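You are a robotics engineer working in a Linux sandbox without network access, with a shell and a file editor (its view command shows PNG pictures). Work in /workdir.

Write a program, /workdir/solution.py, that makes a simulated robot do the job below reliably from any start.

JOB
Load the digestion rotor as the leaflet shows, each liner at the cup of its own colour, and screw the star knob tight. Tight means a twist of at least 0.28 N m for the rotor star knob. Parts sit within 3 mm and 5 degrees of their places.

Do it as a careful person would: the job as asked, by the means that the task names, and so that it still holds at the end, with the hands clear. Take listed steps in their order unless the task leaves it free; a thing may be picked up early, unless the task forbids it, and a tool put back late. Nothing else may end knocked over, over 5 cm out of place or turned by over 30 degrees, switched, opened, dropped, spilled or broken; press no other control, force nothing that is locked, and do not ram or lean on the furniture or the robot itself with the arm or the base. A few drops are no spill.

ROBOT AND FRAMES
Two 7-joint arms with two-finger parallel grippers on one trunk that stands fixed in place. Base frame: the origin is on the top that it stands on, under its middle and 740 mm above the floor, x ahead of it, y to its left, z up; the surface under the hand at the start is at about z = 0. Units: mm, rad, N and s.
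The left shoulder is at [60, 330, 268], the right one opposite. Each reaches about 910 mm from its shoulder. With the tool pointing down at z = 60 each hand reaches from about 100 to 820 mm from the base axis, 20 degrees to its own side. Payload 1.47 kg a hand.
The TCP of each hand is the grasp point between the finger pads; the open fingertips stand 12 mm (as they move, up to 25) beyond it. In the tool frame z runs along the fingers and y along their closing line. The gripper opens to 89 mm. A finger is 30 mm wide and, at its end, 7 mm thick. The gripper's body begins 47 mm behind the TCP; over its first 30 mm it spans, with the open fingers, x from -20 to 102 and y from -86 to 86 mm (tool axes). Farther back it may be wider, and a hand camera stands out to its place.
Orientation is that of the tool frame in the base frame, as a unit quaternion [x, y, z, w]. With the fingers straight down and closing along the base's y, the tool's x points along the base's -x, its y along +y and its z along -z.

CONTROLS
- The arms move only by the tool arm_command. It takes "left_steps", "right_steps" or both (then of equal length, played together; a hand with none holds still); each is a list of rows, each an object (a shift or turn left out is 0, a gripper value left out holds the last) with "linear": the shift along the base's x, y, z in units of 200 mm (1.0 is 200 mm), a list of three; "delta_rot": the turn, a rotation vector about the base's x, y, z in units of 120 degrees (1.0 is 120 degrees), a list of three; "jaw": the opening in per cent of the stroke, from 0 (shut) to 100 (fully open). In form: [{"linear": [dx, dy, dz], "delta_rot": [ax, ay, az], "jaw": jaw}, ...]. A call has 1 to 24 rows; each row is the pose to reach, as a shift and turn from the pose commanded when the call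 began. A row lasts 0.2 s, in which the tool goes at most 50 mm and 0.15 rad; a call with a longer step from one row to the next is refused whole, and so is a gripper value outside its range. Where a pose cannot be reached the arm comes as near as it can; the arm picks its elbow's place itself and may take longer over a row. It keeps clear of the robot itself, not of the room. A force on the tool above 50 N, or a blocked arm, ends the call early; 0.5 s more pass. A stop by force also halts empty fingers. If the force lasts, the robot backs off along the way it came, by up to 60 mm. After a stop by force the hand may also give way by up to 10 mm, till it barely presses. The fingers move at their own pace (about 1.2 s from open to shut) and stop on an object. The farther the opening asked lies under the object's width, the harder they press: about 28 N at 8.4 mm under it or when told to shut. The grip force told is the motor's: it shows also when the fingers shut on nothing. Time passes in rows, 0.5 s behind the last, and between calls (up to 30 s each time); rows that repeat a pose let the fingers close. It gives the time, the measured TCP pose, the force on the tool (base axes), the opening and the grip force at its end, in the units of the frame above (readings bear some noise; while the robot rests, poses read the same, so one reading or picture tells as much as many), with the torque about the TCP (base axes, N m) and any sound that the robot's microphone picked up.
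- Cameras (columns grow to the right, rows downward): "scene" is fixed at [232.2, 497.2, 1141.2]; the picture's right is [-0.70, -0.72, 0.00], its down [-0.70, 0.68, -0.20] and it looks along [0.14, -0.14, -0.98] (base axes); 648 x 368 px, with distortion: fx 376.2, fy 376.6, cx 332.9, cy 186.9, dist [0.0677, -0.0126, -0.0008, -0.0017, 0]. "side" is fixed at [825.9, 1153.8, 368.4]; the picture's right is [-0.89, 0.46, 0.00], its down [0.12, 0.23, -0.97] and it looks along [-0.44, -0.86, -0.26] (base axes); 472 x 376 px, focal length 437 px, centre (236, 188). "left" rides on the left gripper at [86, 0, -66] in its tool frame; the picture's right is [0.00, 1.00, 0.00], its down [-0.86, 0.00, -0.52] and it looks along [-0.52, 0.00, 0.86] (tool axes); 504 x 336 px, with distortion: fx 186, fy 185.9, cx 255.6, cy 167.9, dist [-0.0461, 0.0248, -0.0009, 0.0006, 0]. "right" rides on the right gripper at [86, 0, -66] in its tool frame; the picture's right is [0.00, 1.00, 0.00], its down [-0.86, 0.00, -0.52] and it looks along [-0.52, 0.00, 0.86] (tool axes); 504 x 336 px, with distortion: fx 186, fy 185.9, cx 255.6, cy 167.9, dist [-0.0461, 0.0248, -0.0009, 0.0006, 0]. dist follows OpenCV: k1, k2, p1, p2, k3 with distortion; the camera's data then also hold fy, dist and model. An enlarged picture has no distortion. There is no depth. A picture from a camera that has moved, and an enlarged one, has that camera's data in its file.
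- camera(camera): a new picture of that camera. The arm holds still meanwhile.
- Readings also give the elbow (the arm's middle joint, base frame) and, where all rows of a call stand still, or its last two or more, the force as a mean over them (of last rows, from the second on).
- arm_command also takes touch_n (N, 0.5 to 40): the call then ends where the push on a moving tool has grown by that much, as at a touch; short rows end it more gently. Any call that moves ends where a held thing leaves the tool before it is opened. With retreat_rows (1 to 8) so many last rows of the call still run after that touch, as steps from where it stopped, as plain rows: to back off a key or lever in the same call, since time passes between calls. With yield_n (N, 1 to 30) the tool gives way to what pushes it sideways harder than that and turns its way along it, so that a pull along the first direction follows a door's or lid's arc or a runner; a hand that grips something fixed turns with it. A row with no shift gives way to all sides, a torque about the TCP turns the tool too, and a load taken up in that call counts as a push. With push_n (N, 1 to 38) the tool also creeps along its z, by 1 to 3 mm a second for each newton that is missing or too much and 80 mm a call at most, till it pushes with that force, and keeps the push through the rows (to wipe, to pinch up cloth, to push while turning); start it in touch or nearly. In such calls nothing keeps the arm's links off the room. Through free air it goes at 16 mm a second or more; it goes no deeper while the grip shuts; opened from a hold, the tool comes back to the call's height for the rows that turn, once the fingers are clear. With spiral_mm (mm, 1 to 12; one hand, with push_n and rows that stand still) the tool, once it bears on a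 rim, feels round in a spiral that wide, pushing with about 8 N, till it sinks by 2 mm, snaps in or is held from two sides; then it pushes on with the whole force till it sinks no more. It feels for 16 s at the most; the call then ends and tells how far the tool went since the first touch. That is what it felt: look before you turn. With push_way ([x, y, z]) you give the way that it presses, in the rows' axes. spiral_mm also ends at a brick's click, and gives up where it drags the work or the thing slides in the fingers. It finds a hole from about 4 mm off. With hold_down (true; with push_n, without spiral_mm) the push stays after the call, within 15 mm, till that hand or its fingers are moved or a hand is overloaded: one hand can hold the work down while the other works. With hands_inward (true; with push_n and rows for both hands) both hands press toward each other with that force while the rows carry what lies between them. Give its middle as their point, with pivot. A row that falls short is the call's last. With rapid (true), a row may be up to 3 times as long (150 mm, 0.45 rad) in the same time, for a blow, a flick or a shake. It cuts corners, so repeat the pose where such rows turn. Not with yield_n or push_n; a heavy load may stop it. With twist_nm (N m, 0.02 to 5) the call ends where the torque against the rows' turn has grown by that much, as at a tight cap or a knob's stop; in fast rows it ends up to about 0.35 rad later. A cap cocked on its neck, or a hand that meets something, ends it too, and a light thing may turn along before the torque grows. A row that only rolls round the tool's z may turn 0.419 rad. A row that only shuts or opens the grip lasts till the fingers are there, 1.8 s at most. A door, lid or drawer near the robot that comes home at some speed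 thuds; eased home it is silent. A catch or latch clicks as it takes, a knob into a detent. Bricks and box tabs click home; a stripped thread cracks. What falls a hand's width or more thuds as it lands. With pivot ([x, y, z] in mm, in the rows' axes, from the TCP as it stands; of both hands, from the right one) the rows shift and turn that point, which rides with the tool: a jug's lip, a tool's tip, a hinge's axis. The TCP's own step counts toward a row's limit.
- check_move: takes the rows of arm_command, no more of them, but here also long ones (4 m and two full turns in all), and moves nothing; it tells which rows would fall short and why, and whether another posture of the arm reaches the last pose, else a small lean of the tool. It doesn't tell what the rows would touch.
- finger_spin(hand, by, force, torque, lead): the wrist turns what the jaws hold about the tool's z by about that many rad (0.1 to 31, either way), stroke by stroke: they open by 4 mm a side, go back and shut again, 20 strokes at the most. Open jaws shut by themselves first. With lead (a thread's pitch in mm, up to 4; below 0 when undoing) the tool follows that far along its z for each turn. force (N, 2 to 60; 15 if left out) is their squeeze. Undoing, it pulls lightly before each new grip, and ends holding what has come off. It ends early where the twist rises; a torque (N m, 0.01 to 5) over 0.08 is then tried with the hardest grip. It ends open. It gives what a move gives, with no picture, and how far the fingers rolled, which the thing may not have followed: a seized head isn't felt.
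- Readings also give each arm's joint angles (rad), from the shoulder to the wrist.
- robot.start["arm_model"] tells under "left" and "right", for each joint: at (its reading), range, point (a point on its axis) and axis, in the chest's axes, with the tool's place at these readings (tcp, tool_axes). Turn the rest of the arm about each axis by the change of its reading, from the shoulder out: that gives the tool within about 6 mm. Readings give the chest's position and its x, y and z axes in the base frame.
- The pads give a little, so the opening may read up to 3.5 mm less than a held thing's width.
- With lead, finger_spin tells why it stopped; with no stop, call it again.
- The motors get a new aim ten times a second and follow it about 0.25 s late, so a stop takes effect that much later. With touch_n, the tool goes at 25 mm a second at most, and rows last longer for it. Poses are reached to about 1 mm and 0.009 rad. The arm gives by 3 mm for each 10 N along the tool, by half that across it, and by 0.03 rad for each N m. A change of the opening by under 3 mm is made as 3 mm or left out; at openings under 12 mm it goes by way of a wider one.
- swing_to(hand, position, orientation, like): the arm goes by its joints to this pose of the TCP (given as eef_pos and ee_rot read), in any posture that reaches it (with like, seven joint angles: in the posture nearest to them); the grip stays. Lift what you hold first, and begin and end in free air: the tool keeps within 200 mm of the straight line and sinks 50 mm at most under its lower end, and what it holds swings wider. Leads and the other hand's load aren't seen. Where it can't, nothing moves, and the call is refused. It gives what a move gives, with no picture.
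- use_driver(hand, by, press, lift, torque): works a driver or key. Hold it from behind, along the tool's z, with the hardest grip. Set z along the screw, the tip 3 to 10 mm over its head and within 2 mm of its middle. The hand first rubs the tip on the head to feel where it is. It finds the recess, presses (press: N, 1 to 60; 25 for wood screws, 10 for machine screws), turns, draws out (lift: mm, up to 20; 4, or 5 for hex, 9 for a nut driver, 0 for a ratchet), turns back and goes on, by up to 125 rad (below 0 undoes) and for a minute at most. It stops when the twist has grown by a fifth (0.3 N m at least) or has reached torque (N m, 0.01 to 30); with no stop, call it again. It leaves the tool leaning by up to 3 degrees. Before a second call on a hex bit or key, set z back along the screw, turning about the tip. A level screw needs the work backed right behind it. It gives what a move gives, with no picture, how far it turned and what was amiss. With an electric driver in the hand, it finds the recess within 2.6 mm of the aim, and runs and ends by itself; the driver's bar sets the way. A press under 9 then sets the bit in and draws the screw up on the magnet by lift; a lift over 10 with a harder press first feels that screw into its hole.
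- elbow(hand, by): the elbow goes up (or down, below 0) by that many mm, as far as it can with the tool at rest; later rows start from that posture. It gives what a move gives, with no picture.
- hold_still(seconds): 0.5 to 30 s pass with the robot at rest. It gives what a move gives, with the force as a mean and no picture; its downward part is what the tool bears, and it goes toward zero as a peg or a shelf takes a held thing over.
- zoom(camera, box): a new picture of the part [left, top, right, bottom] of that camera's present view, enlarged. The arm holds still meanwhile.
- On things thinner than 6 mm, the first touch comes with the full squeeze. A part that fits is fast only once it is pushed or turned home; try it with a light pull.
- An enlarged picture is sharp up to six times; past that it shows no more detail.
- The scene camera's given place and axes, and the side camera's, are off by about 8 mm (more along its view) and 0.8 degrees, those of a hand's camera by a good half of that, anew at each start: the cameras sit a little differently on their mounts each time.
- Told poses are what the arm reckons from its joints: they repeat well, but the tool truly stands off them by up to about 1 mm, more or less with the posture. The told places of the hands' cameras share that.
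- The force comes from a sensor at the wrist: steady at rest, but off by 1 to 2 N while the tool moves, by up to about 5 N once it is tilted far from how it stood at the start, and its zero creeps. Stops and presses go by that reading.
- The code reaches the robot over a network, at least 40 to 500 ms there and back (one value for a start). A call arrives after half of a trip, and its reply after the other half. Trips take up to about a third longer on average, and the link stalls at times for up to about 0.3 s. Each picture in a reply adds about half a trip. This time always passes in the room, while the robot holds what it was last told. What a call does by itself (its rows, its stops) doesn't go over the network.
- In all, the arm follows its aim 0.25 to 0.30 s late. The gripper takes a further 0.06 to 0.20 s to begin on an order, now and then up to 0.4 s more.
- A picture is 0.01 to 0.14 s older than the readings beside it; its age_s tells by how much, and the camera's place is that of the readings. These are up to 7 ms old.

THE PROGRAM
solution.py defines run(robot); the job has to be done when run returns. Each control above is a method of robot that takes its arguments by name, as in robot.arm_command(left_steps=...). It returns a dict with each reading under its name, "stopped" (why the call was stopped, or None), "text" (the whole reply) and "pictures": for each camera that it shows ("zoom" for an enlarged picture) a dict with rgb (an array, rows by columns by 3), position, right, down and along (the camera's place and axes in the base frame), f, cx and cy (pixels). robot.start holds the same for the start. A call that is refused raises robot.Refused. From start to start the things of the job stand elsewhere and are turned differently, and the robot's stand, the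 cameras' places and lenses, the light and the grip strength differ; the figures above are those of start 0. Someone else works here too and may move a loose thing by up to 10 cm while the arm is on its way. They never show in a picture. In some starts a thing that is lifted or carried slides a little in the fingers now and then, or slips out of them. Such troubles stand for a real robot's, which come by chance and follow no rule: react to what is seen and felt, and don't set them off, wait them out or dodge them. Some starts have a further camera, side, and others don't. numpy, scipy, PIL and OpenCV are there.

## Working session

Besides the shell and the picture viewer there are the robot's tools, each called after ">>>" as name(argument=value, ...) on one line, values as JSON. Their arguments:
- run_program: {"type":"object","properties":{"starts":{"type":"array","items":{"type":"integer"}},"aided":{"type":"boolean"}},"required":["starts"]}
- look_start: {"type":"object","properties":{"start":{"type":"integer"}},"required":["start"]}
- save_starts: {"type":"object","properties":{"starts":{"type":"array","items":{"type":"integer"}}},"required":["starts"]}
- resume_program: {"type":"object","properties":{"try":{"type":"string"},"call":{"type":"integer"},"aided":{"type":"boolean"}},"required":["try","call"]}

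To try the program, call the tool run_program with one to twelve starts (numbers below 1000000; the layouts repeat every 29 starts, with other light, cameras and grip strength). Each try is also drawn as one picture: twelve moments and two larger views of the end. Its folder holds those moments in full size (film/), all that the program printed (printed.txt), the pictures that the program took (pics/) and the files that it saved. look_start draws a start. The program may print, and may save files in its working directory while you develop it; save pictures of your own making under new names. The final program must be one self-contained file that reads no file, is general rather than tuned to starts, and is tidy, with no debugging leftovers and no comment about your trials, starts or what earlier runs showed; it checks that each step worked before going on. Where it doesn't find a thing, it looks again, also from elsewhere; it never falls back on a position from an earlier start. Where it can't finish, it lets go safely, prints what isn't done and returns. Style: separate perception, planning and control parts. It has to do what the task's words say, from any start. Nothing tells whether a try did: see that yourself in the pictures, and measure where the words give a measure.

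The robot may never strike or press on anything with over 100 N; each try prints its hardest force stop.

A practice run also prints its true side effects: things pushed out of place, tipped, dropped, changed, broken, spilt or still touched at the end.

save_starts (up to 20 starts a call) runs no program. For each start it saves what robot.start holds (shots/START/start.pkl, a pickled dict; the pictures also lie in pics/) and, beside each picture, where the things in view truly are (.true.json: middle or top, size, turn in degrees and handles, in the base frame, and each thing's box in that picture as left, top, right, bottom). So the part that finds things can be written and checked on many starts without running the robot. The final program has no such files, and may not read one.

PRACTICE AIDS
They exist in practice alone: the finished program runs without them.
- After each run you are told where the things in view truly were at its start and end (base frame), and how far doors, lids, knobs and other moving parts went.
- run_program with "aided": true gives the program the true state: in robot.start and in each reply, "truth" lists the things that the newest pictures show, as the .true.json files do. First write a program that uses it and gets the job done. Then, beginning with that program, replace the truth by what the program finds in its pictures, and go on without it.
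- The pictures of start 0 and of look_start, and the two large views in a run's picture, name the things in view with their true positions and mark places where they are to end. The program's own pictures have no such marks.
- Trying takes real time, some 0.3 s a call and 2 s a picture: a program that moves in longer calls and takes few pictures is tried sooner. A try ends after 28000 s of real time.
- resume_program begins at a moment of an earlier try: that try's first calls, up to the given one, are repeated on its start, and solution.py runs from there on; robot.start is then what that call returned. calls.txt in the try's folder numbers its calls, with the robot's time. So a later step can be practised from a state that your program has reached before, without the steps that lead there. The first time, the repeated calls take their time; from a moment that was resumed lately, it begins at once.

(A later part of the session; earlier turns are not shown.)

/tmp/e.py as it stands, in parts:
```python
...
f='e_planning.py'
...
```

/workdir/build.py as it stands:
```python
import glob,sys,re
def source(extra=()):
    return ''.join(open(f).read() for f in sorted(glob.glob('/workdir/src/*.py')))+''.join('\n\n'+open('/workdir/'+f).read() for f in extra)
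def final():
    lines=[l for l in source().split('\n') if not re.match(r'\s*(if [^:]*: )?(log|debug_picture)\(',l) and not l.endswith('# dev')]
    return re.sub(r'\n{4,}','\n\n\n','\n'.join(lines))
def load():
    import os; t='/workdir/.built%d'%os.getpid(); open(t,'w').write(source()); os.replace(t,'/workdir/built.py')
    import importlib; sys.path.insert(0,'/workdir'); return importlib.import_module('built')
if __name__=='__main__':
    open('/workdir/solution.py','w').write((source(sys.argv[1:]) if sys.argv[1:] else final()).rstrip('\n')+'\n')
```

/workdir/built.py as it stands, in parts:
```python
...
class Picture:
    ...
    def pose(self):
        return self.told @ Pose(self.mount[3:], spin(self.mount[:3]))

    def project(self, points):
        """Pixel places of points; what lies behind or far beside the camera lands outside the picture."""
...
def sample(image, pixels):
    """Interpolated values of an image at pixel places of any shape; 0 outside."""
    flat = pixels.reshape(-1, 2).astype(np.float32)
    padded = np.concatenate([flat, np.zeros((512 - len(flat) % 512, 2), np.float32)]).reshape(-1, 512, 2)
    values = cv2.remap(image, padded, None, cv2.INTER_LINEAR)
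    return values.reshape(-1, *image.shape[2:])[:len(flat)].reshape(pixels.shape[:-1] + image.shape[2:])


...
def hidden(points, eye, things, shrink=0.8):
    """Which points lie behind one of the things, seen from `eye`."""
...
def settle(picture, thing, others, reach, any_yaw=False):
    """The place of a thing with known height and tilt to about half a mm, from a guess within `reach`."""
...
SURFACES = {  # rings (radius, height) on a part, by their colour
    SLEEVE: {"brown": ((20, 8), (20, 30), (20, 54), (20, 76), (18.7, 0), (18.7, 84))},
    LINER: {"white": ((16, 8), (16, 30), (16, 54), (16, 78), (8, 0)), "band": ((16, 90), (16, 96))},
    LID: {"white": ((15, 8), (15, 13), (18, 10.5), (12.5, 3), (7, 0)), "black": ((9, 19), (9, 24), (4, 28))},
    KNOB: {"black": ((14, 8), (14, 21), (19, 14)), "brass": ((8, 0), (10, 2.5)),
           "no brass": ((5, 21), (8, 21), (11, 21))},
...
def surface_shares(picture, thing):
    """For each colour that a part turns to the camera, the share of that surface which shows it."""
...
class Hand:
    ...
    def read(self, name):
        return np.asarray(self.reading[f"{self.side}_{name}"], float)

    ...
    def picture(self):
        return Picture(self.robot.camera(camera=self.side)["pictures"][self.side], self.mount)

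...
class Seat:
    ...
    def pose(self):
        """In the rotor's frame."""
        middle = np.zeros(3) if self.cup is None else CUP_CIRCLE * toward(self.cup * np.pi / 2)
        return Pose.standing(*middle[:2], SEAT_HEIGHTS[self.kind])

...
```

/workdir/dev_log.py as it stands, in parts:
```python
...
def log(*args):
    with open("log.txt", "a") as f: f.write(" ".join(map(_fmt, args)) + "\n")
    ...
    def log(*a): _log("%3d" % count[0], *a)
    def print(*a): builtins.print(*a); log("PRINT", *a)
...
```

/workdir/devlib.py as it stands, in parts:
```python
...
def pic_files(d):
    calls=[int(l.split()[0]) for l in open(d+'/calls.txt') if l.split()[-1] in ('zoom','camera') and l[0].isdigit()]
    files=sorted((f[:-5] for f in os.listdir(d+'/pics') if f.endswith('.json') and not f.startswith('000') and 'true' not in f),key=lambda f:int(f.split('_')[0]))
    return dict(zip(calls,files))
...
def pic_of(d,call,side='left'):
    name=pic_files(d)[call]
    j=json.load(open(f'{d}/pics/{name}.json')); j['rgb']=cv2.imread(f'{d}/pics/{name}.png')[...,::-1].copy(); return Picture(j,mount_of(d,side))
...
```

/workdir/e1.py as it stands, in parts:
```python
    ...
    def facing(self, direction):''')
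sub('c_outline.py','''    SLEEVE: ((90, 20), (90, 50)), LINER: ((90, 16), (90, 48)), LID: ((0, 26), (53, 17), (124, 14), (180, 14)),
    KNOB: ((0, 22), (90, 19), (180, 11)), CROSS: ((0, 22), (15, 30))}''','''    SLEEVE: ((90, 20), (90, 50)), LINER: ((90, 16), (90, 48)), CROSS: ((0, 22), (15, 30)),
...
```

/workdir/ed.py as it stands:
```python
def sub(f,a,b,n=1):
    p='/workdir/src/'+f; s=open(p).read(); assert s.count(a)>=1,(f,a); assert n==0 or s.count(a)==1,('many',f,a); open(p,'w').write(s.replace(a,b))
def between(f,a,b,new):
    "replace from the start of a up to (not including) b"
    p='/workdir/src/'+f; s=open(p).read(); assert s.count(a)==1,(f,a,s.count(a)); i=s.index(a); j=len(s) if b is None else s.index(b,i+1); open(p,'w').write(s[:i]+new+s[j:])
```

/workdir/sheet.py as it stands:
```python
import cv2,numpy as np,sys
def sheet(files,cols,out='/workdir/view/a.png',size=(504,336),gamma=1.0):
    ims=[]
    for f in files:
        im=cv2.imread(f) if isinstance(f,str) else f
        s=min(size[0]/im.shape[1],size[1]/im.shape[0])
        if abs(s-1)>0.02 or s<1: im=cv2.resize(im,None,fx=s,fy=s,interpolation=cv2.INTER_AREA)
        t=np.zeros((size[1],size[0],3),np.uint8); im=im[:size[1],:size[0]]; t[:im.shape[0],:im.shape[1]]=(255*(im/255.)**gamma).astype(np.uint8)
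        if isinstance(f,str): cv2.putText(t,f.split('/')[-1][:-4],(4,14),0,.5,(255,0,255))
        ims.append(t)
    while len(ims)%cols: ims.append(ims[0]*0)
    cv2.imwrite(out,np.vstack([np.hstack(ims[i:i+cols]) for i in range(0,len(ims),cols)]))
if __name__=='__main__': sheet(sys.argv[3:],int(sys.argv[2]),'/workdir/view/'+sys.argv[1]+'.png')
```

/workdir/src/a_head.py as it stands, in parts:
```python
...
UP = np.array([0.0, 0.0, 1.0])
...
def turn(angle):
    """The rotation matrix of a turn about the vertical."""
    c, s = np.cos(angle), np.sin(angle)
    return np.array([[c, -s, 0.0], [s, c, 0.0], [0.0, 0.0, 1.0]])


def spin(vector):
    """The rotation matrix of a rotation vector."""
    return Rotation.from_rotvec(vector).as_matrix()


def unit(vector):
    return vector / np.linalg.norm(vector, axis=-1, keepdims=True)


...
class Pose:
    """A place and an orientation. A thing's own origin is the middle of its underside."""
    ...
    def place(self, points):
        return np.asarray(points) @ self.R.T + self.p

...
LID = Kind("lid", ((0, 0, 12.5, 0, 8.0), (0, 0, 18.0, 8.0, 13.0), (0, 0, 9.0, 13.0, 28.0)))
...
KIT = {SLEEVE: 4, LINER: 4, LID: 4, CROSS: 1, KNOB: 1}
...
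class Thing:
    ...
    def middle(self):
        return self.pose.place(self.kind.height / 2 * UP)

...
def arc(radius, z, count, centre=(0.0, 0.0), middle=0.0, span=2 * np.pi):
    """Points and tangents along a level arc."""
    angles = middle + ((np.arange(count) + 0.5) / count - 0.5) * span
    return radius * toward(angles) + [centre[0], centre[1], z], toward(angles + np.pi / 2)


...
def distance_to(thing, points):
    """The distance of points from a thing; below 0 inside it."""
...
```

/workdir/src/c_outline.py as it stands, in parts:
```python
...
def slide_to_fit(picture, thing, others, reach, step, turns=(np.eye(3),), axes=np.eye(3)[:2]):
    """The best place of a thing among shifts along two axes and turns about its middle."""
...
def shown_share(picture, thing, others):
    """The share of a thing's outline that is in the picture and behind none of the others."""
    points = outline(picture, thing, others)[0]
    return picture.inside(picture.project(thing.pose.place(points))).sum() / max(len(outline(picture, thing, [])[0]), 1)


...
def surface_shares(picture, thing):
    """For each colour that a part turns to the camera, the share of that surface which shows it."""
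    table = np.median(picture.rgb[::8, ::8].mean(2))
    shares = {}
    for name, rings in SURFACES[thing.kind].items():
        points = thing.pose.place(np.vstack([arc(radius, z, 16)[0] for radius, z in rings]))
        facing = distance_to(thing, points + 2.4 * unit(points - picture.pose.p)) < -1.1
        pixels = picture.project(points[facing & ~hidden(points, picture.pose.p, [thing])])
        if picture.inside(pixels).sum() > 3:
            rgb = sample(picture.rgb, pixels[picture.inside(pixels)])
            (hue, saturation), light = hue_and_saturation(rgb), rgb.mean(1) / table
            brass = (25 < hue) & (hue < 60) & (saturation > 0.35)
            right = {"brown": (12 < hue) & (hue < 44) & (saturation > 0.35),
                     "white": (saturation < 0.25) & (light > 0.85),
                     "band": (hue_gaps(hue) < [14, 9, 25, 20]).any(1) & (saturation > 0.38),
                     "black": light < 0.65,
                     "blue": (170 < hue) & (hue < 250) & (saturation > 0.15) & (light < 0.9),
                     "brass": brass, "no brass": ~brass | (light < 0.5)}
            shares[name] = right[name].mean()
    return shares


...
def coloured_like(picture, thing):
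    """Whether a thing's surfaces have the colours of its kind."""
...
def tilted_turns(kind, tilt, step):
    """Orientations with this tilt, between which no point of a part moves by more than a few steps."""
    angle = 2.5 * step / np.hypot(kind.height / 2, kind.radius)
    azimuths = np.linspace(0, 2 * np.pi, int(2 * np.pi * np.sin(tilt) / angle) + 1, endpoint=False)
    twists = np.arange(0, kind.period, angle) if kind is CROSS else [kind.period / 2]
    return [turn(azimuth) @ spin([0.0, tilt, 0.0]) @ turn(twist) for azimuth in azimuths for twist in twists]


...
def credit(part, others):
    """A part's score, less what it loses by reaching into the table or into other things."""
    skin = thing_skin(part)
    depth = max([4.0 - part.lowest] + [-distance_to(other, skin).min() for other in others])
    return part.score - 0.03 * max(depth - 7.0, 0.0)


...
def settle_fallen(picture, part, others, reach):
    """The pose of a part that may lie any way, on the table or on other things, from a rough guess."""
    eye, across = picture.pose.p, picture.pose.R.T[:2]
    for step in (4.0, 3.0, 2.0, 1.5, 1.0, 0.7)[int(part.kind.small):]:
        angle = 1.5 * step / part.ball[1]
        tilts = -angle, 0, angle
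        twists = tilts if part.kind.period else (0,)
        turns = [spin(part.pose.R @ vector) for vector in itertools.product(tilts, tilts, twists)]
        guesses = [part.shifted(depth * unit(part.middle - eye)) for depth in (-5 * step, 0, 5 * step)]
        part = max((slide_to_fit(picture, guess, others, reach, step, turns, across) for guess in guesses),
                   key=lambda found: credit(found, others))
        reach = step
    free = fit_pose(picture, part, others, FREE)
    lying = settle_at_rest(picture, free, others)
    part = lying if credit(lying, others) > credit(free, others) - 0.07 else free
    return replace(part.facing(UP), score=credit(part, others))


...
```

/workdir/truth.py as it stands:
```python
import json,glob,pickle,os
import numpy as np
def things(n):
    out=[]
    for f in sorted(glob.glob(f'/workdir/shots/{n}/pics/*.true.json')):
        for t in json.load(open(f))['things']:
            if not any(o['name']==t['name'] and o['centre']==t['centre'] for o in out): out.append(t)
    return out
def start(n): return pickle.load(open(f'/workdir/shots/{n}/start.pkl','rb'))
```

```bash
cd /workdir; cat > t_lid3.py <<'E'
from devlib import *
d='runs/059_start238'
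for call,v,az in ((383,[320.47,122.44,15.29],119),(384,[320.32,122.25,15.29],120),(390,[321.51,122.08,15.29],118),(426,[322.07,120.88,15.29],127),(481,[315.36,130.37,15.29],135),(520,[314.41,120.93,15.29],116),(357,[519.11,535.58,15.29],-61)):
    pic=pic_of(d,call); R=turn(np.radians(az))@spin([0,np.radians(124),0]); t=Thing(LID,Pose(np.array(v)-R@(14*UP),R))
    t=settle(pic,t,[],3.0)
    out=[]
    table=np.median(pic.rgb[::8,::8].mean(2))
    for name,rings in SURFACES[LID].items():
        points=t.pose.place(np.vstack([arc(r,z,16)[0] for r,z in rings]))
        facing=distance_to(t,points+2.4*unit(points-pic.pose.p))<-1.1
        px=pic.project(points[facing&~hidden(points,pic.pose.p,[t])])
        out.append((name,len(px),(sample(pic.rgb,px).mean(1)/table).round(2)[:14] if len(px) else None))
    print(call,surface_shares(pic,t)); [print('   ',*o) for o in out]
E
python3 t_lid3.py
```

```text
383 {'white': np.float64(0.972972972972973), 'black': np.float64(0.6666666666666666)}
    white 37 [1.09 1.06 1.   0.88 0.75 1.   1.09 1.11 1.15 1.15 1.14 1.17 1.02 1.22]
    black 9 [1.   1.21 0.78 0.61 0.23 0.3  0.28 0.27 0.26]
384 {'white': np.float64(0.972972972972973), 'black': np.float64(0.5555555555555556)}
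    white 37 [1.06 1.06 1.   0.9  0.73 1.02 1.07 1.09 1.14 1.12 1.13 1.17 1.03 1.21]
    black 9 [1.03 1.22 0.93 0.73 0.25 0.28 0.31 0.27 0.27]
390 {'white': np.float64(0.9666666666666667)}
    white 30 [1.1  1.05 1.   0.9  0.71 0.95 1.09 1.11 1.13 1.13 1.14 1.18 1.31 1.3 ]
    black 3 [0.65 0.91 0.39]
426 {'white': np.float64(0.9666666666666667)}
    white 30 [1.06 1.04 0.96 0.87 0.71 0.93 1.01 1.04 1.07 1.09 1.09 1.23 1.36 1.35]
    black 3 [0.86 1.01 0.61]
481 {'white': np.float64(0.972972972972973), 'black': np.float64(0.8)}
    white 37 [1.07 1.06 0.98 0.89 0.77 0.95 1.01 1.04 1.07 1.08 1.09 1.24 1.06 1.24]
    black 10 [0.55 1.18 1.25 0.51 0.32 0.26 0.26 0.31 0.28 0.29]
520 {'white': np.float64(0.9375)}
    white 32 [1.1  1.07 0.99 0.92 0.74 0.84 1.03 1.05 1.09 1.1  1.13 1.13 1.23 1.13]
    black 3 [1.14 1.23 1.08]
357 {'white': np.float64(1.0), 'black': np.float64(1.0)}
    white 10 [1.43 1.44 1.4  1.05 1.29 1.5  1.51 1.46 1.17 1.38]
    black 10 [0.28 0.34 0.25 0.2  0.22 0.28 0.31 0.31 0.23 0.24]
```

```bash
cd /workdir; cat > e2.py <<'E'
from ed import *
sub('c_outline.py','''        facing = distance_to(thing, points + 2.4 * unit(points - picture.pose.p)) < -1.1
        pixels = picture.project(points[facing & ~hidden(points, picture.pose.p, [thing])])
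''','''        rays = unit(points - picture.pose.p)
        facing = distance_to(thing, points + 2.4 * rays) < -1.1
        pixels = picture.project(points[facing & ~hidden(points - 3.0 * rays, picture.pose.p, [thing], -1.0)])
''')
E
python3 e2.py; cat > t_lid4.py <<'E'
from devlib import *
import re,time,sys
K={k.name:k for k in KIT}
for d in sorted(glob.glob('runs/0[3-5]*')):
  if not os.path.exists(d+'/log.txt'): continue
  txt=open(d+'/log.txt').read()
  sides=re.findall(r'calibration (\w+)',txt)
  if not sides: continue
  try: pf=pic_files(d)
  except Exception: continue
  n=0
  for l in txt.split('\n'):
    m=re.match(r'\s*(\d+) found (\w+) \[(.*?)\] (\S+) (\S+) (\S+) (\S+) (\S+) *(\S*)',l)
    if not m or float(m.group(5))<0.55 or float(m.group(4))<20: continue
    call=int(m.group(1)); kind=K[m.group(2)]; v=np.array(m.group(3).split(),float); tilt=float(m.group(4))
    if call not in pf or n>5: continue
    n+=1; res=[]
    for side in set(sides):
        pic=pic_of(d,call,side); best=None
        for R in tilted_turns(kind,np.radians(tilt),1.5):
            part=Thing(kind,Pose(v-R@(kind.height/2*UP),R)); f=slide_to_fit(pic,part,[],1.5,1.5)
            if best is None or f.score>best.score: best=f
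        res.append((best.score,pic,best))
    _,pic,best=max(res,key=lambda r:r[0])
    r=settle_fallen(pic,best,[],8.0)
    print(d[5:],call,kind.name,v.round(),f'{tilt:.0f}',m.group(5),m.group(7),m.group(9),'-> now',r.middle.round(),f'{np.degrees(r.pose.tilt):.0f} {r.score:.2f}',coloured_like(pic,r),{k:round(float(s),2) for k,s in surface_shares(pic,r).items()})
E
python3 t_lid4.py 2>&1 | cut -c1-190
```

```text
030_start49 97 sleeve [260. 260.  20.] 90 0.78 True  -> now [260. 260.  20.] 90 0.80 True {'brown': 1.0}
030_start49 126 sleeve [489. 432.  20.] 90 0.80 True  -> now [488. 432.  20.] 90 0.82 True {'brown': 1.0}
030_start49 229 sleeve [497. 156.  20.] 90 0.86 True  -> now [497. 156.  20.] 90 0.86 True {'brown': 1.0}
030_start49 346 liner [276.  98.  16.] 90 0.67 True  -> now [280. 106.  16.] 90 0.62 False {'white': 0.65, 'band': 0.5}
030_start49 395 liner [501. 266.  16.] 90 0.87 True  -> now [501. 265.  16.] 90 0.84 True {'white': 1.0, 'band': 1.0}
030_start49 420 liner [500. 267.  16.] 90 0.85 True  -> now [500. 267.  16.] 90 0.85 True {'white': 1.0, 'band': 1.0}
030_start56 156 liner [233.   9.  16.] 90 0.83 True  -> now [233.   9.  16.] 90 0.81 True {'white': 1.0, 'band': 1.0}
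030_start56 248 liner [420. 153.  52.] 147 0.72 False  -> now [414. 155.  52.] 147 0.62 True {'white': 0.62}
030_start56 250 liner [237. 286. 152.] 152 0.77 False  -> now [263. 323.  54.] 154 0.71 False {'white': 0.0}
030_start56 283 liner [197. 168. 115.] 150 0.58 True  -> now [189. 133.  53.] 150 0.60 True {'white': 0.69}
030_start56 284 liner [354. 181.  53.] 150 0.77 True  -> now [355. 184.  53.] 152 0.62 True {'white': 0.56}
030_start64 131 sleeve [162. 269.  20.] 90 0.79 True  -> now [162. 269.  20.] 90 0.79 True {'brown': 1.0}
030_start64 136 lid [201. 557.  18.] 31 0.57 False  -> now [199. 567.  14.] 0 0.92 True {'white': 1.0, 'black': 1.0}
031_start41 110 sleeve [501. 227.  20.] 90 0.78 True  -> now [501. 227.  20.] 90 0.74 True {'brown': 1.0}
031_start41 138 sleeve [357.  68.  20.] 90 0.83 True  -> now [357.  68.  20.] 90 0.84 True {'brown': 1.0}
031_start41 164 sleeve [402.  92.  20.] 90 0.83 True  -> now [402.  92.  20.] 90 0.83 True {'brown': 1.0}
031_start41 322 liner [331. 105.  16.] 90 0.81 True  -> now [331. 105.  16.] 90 0.81 True {'white': 1.0, 'band': 1.0}
031_start42 168 sleeve [202.  67.  20.] 90 0.81 True  -> now [203.  67.  20.] 90 0.84 True {'brown': 1.0}
031_start42 228 sleeve [386. 251.  20.] 90 0.88 True  -> now [386. 251.  20.] 90 0.89 True {'brown': 1.0}
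031_start42 494 lid [127. 174. 122.] 170 0.55 False  -> now [127. 175. 119.] 169 0.73 False {'white': 0.48}
031_start42 495 lid [127. 175. 121.] 163 0.57 True  -> now [127. 175. 120.] 169 0.75 False {'white': 0.42}
031_start42 505 lid [180. 112. 126.] 21 0.63 False  -> now [190. 151.  15.] 124 0.61 False {'white': 0.28}
031_start42 512 lid [222. -26.  15.] 124 0.73 True  -> now [220. -26.  15.] 124 0.68 True {'white': 1.0, 'black': 1.0}
031_start44 174 liner [199. 113.  16.] 90 0.80 True  -> now [199. 113.  16.] 90 0.80 True {'white': 1.0, 'band': 1.0}
031_start44 201 liner [523. 277.  16.] 90 0.87 True  -> now [523. 277.  16.] 90 0.87 True {'white': 1.0, 'band': 1.0}
031_start64 131 sleeve [206. 231.  20.] 90 0.87 True  -> now [207. 231.  20.] 90 0.88 True {'brown': 1.0}
031_start64 136 lid [199. 565.  18.] 27 0.56 True  -> now [199. 567.  14.] 0 0.91 True {'white': 1.0, 'black': 1.0}
040_start135 108 sleeve [254. 208.  96.] 37 0.57 False  -> now [268. 209.  46.] 33 0.50 True {'brown': 0.38}
040_start135 152 sleeve [252. 209. 100.] 39 0.59 False  -> now [270. 209.  46.] 35 0.50 False {'brown': 0.38}
040_start135 253 sleeve [252. 187.  88.] 21 0.83 True  -> now [257. 193.  72.] 20 0.87 True {'brown': 0.0}
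041_start137 235 liner [ 461. -223.   16.] 90 0.89 True 0.00 -> now [ 461. -223.   16.] 90 0.88 True {'white': 0.95, 'band': 1.0}
041_start137 267 liner [ 449. -336.   16.] 90 0.85 True 0.00 -> now [ 449. -336.   16.] 90 0.84 True {'white': 1.0, 'band': 1.0}
041_start164 119 sleeve [368. 432.  20.] 90 0.83 True 0.00 -> now [369. 432.  20.] 90 0.84 True {'brown': 1.0}
045_start161 324 lid [198. 286.  16.] 136 0.64 True 0.00 -> now [199. 285.  15.] 124 0.76 True {'white': 1.0}
052_start173 112 sleeve [495. 358.  20.] 90 0.86 True 0.00 -> now [495. 358.  20.] 90 0.87 True {'brown': 1.0}
053_start177 176 liner [ 193. -106.   16.] 90 0.83 True 0.00 -> now [ 193. -106.   16.] 90 0.82 True {'white': 1.0, 'band': 1.0}
053_start177 210 liner [515. 213.  16.] 90 0.84 True 0.00 -> now [515. 213.  16.] 90 0.84 True {'white': 1.0, 'band': 1.0}
058_start212 257 liner [ 70. 175.  16.] 90 0.82 True 0.00 -> now [ 70. 175.  16.] 90 0.83 True {'white': 1.0, 'band': 1.0}
058_start212 294 liner [206.   2.  16.] 90 0.84 True 0.00 -> now [204.   3.  16.] 90 0.82 True {'white': 1.0, 'band': 1.0}
058_start212 316 liner [212. -15.  16.] 90 0.87 True 0.00 -> now [213. -15.  16.] 90 0.87 True {'white': 1.0, 'band': 1.0}
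058_start229 129 sleeve [344. 450.  20.] 90 0.87 True 0.00 -> now [344. 449.  20.] 90 0.86 True {'brown': 1.0}
058_start229 267 liner [226. -17.  16.] 90 0.89 True 0.00 -> now [226. -17.  16.] 90 0.89 True {'white': 1.0, 'band': 1.0}
059_start238 61 sleeve [305. 427.  20.] 90 0.82 True 0.00 -> now [305. 427.  20.] 90 0.90 True {'brown': 1.0}
059_start238 317 lid [327. 461.  14.] 180 0.89 True 0.00 -> now [327. 461.  14.] 180 0.89 True {'white': 1.0}
059_start238 357 lid [519. 536.  15.] 124 0.71 True 0.00 -> now [519. 536.  15.] 124 0.71 True {'white': 1.0, 'black': 1.0}
059_start238 383 lid [322. 120.  17.] 144 0.56 True 0.00 -> now [320. 122.  15.] 124 0.72 True {'white': 1.0, 'black': 1.0}
059_start238 390 lid [323. 120.  17.] 141 0.75 True 0.00 -> now [322. 122.  15.] 124 0.74 True {'white': 0.97}
059_start238 426 lid [324. 119.  17.] 143 0.75 True 0.00 -> now [322. 121.  15.] 124 0.74 True {'white': 0.97}
059_start250 105 sleeve [518. 704.  20.] 90 0.90 True 0.00 -> now [518. 704.  20.] 90 0.90 True {'brown': 1.0}
059_start250 133 sleeve [592. 674.  20.] 90 0.83 True 0.00 -> now [592. 675.  20.] 90 0.84 True {'brown': 1.0}
059_start250 167 sleeve [636. 401.  20.] 90 0.80 True 0.00 -> now [636. 401.  20.] 90 0.87 True {'brown': 1.0}
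```

```bash
cd /workdir; cat > e3.py <<'E'
from ed import *
sub('c_outline.py','''    part = lying if credit(lying, others) > credit(free, others) - 0.07 else free
''','''    as_good = credit(lying, others) > credit(free, others) - 0.07 and shown_share(picture, lying, others) > 0.4
    part = lying if as_good else free
''')
E
python3 e3.py; cat mk_resume.py; sed -n 305,316p runs/059_start238/calls.txt; ls shots | tr '\n' ' '
```

```text
"""python3 mk_resume.py RUNDIR CALL : builds a solution.py that goes on from that call, with the state read from the log"""
import sys,re,subprocess
from devlib import *
d,call=sys.argv[1],int(sys.argv[2]); n=int(d.rstrip('/').split('start')[-1])
lines=[l for l in open(d+'/log.txt') if l.split()[0].isdigit() and int(l.split()[0])<=call]
T=true_things(n); rotor=[t for t in T if t.kind is ROTOR][0]; L=true_leaflet(n)
seated=list(dict.fromkeys(m.group(1) for l in lines if (m:=re.search(r'seated (.*?) \[',l))))
lost=[(m.group(1)) for l in lines if (m:=re.search(r'lost at \[(.*?)\]',l))][-1]
kind=[l.split()[2] for l in lines if l.split()[1]=='pick'][-1]
side=[l.split()[2] for l in lines if l.split()[1]=='choice'][-1]
mounts={s:mount_of(d,s).tolist() for s in ('left','right')}
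open('dev_resume.py','w').write(f'''
_Bench = Bench
def Bench(robot):
    import pickle
    now = robot.start
    class R:
        Refused = robot.Refused
        start = pickle.load(open('/workdir/shots/{n}/start.pkl', 'rb'))
        def __getattr__(self, k): return getattr(robot, k)
    b = _Bench(R())
    for h in b.hands:
        h.reading = now; h.mount[:] = {mounts}[h.side]; h.calibrated = bool(h.mount.any())
    b.rotor = Thing(ROTOR, Pose.standing(*{rotor.pose.p[:2].tolist()}, yaw={rotor.pose.yaw}))
    b.colours = ["green", "blue", "red", "yellow"]
    b.leaflet, b.doubt = Pose.standing(*{L.p[:2].tolist()}, yaw={L.yaw}), 6.0
    b.hands.sort(key=lambda hand: level_distance(hand.arm.shoulder, b.rotor.pose.p))
    b.hand, b.idle = sorted(b.hands, key=lambda h: h.side != "{side}")
    b.table = list(np.array({[t.pose.p.tolist() for t in T if t.kind is not ROTOR]}))
    def survey():
        for seat in Loader(b).seats():
            if str(seat) in {seated}: b.loaded[seat] = Thing(seat.kind, seat.pose, seat.colour if seat.kind is LINER else None)
        b.lost = [Thing({kind.upper()}, Pose.standing(*{[float(x) for x in lost.split()][:2]}))]
        b.hand.width = GRIPS[{kind.upper()}].width
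        Loader(b).back_off()
        b.check_rotor()
        b.search()
    b.survey = survey
    return b
_work = Loader.work
def work(self):
    self.checked = set(self.bench.loaded)
    _work(self)
Loader.work = work
''')
subprocess.run(['python3','build.py','dev_log.py','dev_resume.py']+sys.argv[3:])
305 577.2 s arm_command
306 578.8 s arm_command
307 581.0 s arm_command
308 582.6 s elbow
309 584.4 s swing_to
310 586.1 s swing_to
311 587.7 s arm_command
312 588.2 s camera
313 592.0 s arm_command
314 593.4 s elbow
315 593.8 s camera
316 594.7 s zoom
0 1 10 1010 1014 1016 1020 1021 1025 1029 1036 1039 1043 1045 1049 1050 1054 1058 1065 1068 1074 1097 11 1103 12 13 14 15 152 153 16 161 17 18 19 2 20 2000 2001 2002 2003 2004 2005 2006 2007 2008 2009 2010 2011 2012 2013 2014 2015 2016 2017 2018 2019 2020 2021 2022 2023 2024 2025 2026 2027 2028 2029 2030 2031 2032 2033 2035 2036 2037 2038 2039 2040 2041 2042 2043 2044 2045 2046 2047 2048 2049 2050 2051 2052 2053 2054 2055 2056 2057 2058 2059 21 22 23 25 26 27 28 29 3 30 31 32 33 34 35 36 37 38 39 4 5 6 7 8 9 
```

>>> save_starts(starts=[238])

```text
shots/238: start.pkl, pics/000_scene.true.json, pics/000_right.true.json, pics/000_left.true.json, pics/000_side.true.json
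```

```bash
cd /workdir; python3 mk_resume.py runs/059_start238 311; python3 lint.py | head
```

```text
unused []
undefined []
unused local run ['key', 'start', 'Refused']
unused local Bench ['start', 'Refused']
unused local __getattr__ ['key']
unused local call ['key']
```

>>> resume_program(try="059_start238", call=311)

```text
start 238: the program ran to its end; ended at 1257 s after 328 calls; force stops 0; side effects: none; picture: runs/061_start238/film.png
truly, at the start (base frame, mm): digestion rotor middle [333.0, 281.0, 84.0], turned -4.0 degrees; pressure sleeve middle [94.0, 245.0, 42.0], turned 168.0 degrees; red banded liner middle [402.0, 52.0, 52.0], turned -44.0 degrees; liner lid middle [201.0, 568.0, 14.0], turned 46.0 degrees; pressure sleeve middle [166.0, 312.0, 42.0], turned -7.0 degrees; yellow banded liner middle [337.0, 112.0, 52.0], turned -136.0 degrees; liner lid middle [163.0, 227.0, 14.0], turned 8.0 degrees; pressure sleeve middle [258.0, 460.0, 42.0], turned -120.0 degrees; green banded liner middle [405.0, 137.0, 52.0], turned -53.0 degrees; liner lid middle [71.0, 154.0, 14.0], turned 60.0 degrees; pressure sleeve middle [510.0, 554.0, 42.0], turned -63.0 degrees; blue banded liner middle [268.0, 60.0, 52.0], turned -174.0 degrees; liner lid middle [457.0, -62.0, 14.0], turned 103.0 degrees; rotor clamping cross middle [248.0, 680.0, 15.0], turned -89.0 degrees; rotor star knob middle [230.0, -28.0, 11.0], turned -87.0 degrees; weighing paper box middle [628.0, -320.0, 25.0], turned -84.0 degrees
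truly, at the end (base frame, mm): digestion rotor middle [333.0, 281.0, 84.0], turned -4.0 degrees; pressure sleeve middle [376.0, 318.0, 56.0], turned -110.0 degrees; red banded liner middle [291.0, 245.0, 66.0], turned -105.0 degrees; liner lid middle [296.0, 323.0, 124.0], turned -32.0 degrees; pressure sleeve middle [370.0, 238.0, 56.0], turned -6.0 degrees; yellow banded liner middle [371.0, 238.0, 66.0], turned -106.0 degrees; liner lid middle [371.0, 238.0, 124.0], turned 39.0 degrees; pressure sleeve middle [290.0, 244.0, 56.0], turned -160.0 degrees; green banded liner middle [376.0, 318.0, 66.0], turned -15.0 degrees; liner lid middle [376.0, 318.0, 124.0], turned 131.0 degrees; pressure sleeve middle [296.0, 323.0, 56.0], turned 7.0 degrees; blue banded liner middle [296.0, 324.0, 66.0], turned -13.0 degrees; liner lid middle [291.0, 244.0, 124.0], turned 64.0 degrees; rotor clamping cross middle [334.0, 281.0, 138.0], turned 176.0 degrees; rotor star knob middle [333.0, 281.0, 164.0], turned -3.0 degrees
The rotor is loaded and the knob tightened to 0.45 N m.
real 403 s, cpu 71 s, calls 328
```

```bash
cd /workdir; grep -E "set down|review fallen|pick |choice|PRINT|found lid.* 1[0-9][0-9]\.|ARM" runs/061_start238/log.txt | cut -c1-170 | head -40; R=runs/061_start238; ls $R | grep -E "fallen|held" | head -14 | tr '\n' ' '
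```

```text
  7 found lid [ 71.71 155.28  13.93] 0.00 0.86 None True True 
 11 found lid [326.67 461.32  14.  ] 180.00 0.90 None True True 0.00
 12 found lid [326.55 461.54  14.  ] 180.00 0.87 None True False 0.00
 13 found lid [145.16 270.04  15.29] 124.00 0.08 None True True 0.00
 15 found lid [293.75 329.85 121.74] 27.48 0.65 None True True 0.94
 16 found lid [288.   251.99 118.33] 34.78 0.64 None False True 0.91
 17 found lid [292.87 328.64 120.3 ] 27.76 0.66 None True True 0.94
 18 found lid [280.89 271.08 145.76] 34.57 0.48 None True True 0.96
 22 review fallen lid [327.93 461.29  16.26] [ 1.26 -0.03  2.26] 179.40 0.82
 41 review fallen lid [328.63 460.52  15.66] [ 0.7  -0.78 -0.6 ] 179.41 0.91
 42 choice left -37.34 False
 46 review fallen lid [326.7  461.27  13.66] [-1.93  0.75 -2.  ] 179.78 0.81
 46 pick lid None [326.65 461.3   27.66] moved [-1.93  0.75 -2.  ] 0.81 [  0.46 301.74  32.5    0.06   0.     0.52  -0.  ]
 55 set down lid [362.5  -1.   22.6] 120.00 [ -0.83 447.95  28.99   1.18   0.    -0.53   0.  ]
 68 found lid [376.27   4.45  15.29] 124.00 0.66 None True True 0.00
 68 choice left -12.97 False
 72 review fallen lid [375.48   3.97  13.32] [-0.79 -0.48 -1.97] 124.02 0.63
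 72 pick lid None [364.52   0.14  21.15] moved [-0.79 -0.48 -1.97] 0.63 [ -0.8  454.17  31.33   1.13   0.     0.52  -0.  ]
 81 set down lid [384.   507.    13.22] 60.00 [  0.51 367.44  29.15  -1.2   -0.    -0.59  -0.  ]
 92 choice left 15.05 True
 95 pick lid None [374.9  513.57   0.  ] moved [-0.06  0.13 -0.06] 0.88 [  0.53 364.6   39.98  -0.     0.     0.     0.  ]
115 choice left 15.33 True
118 pick lid None [457.95 -62.77   0.  ] moved [ 0.72 -0.23  0.02] 0.89 [ -0.78 558.99  39.98  -0.01   0.     0.    -0.  ]
139 choice left 8.54 True
143 pick lid None [ 72.21 153.2    0.  ] moved [ 0.5  -2.08  0.07] 0.89 [ -1.5  178.24  42.38   0.19   0.     0.17  -0.  ]
162 choice left 11.94 True
165 pick lid None [163.75 227.28   0.  ] moved [-0.42  0.25  0.  ] 0.89 [ -0.78 148.5   43.95  -0.01   0.     0.35  -0.  ]
186 choice left 11.40 True
191 pick cross None [248.2  680.72   0.  ] moved [-0.41 -0.28  0.  ] 0.83 [  1.08 398.2   34.65   0.25   0.     0.    -0.  ]
211 choice left 8.92 True
214 pick knob None [230.84 -29.41   0.  ] moved [-0.25 -0.72  0.  ] 0.83 [ -1.13 397.77  27.43   0.23   0.     0.    -0.  ]
321 PRINT The rotor is loaded and the knob tightened to 0.45 N m.
d002_fallen.jpg d003_fallen.jpg d004_fallen.jpg d005_fallen.jpg d006_fallen.jpg d007_fallen.jpg d008_fallen.jpg d009_fallen.jpg d014_held.jpg d015_held.jpg d017_fallen.jpg d020_held.jpg d021_held.jpg d024_held.jpg 
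```

View /workdir/runs/061_start238/film.png

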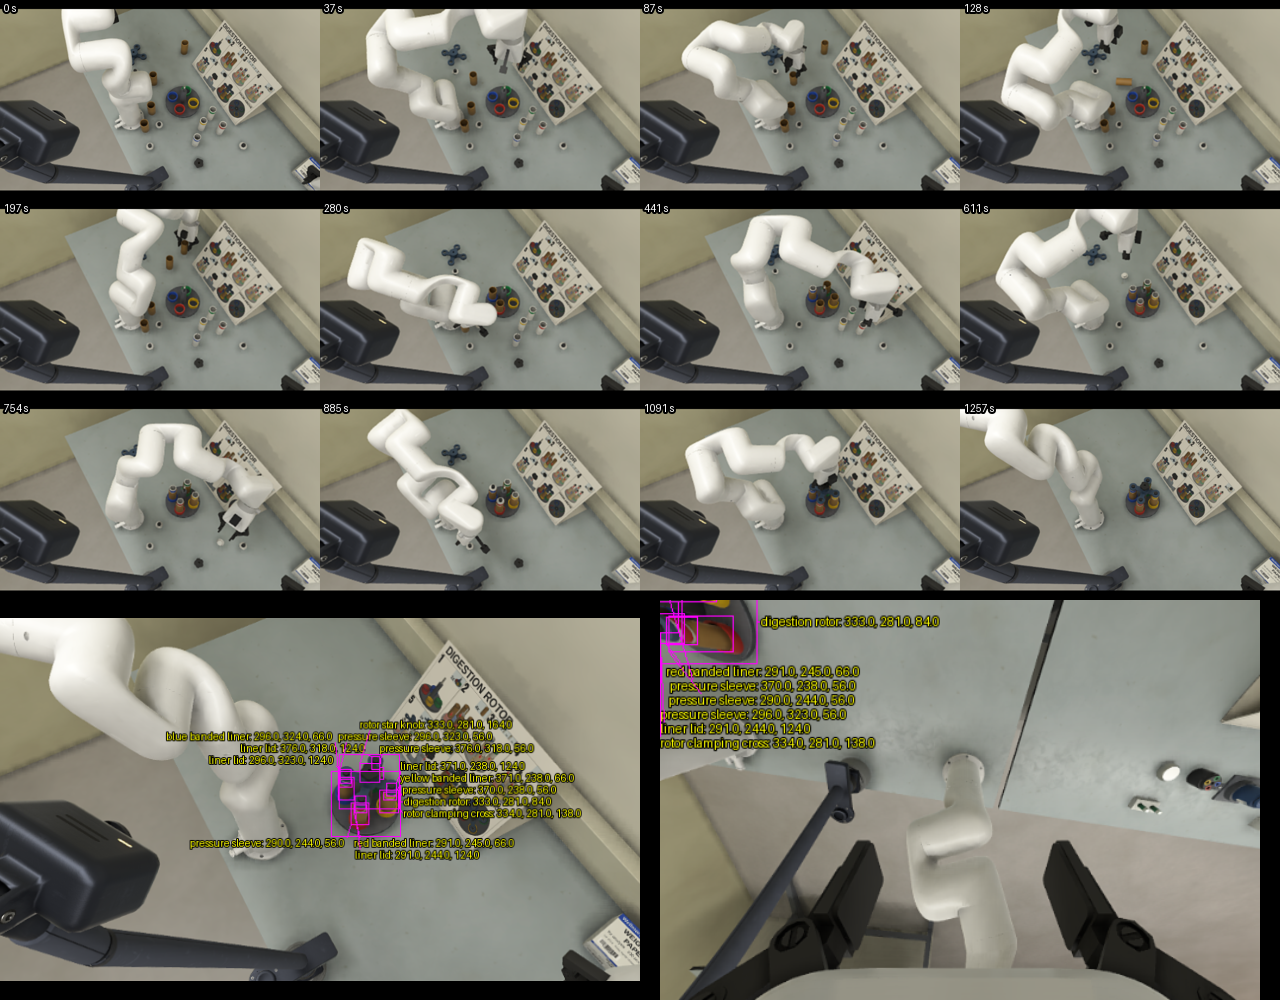

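```bash
cd /workdir; python3 build.py dev_log.py; cp -r src src_bak13
```

```text
(no output)
```

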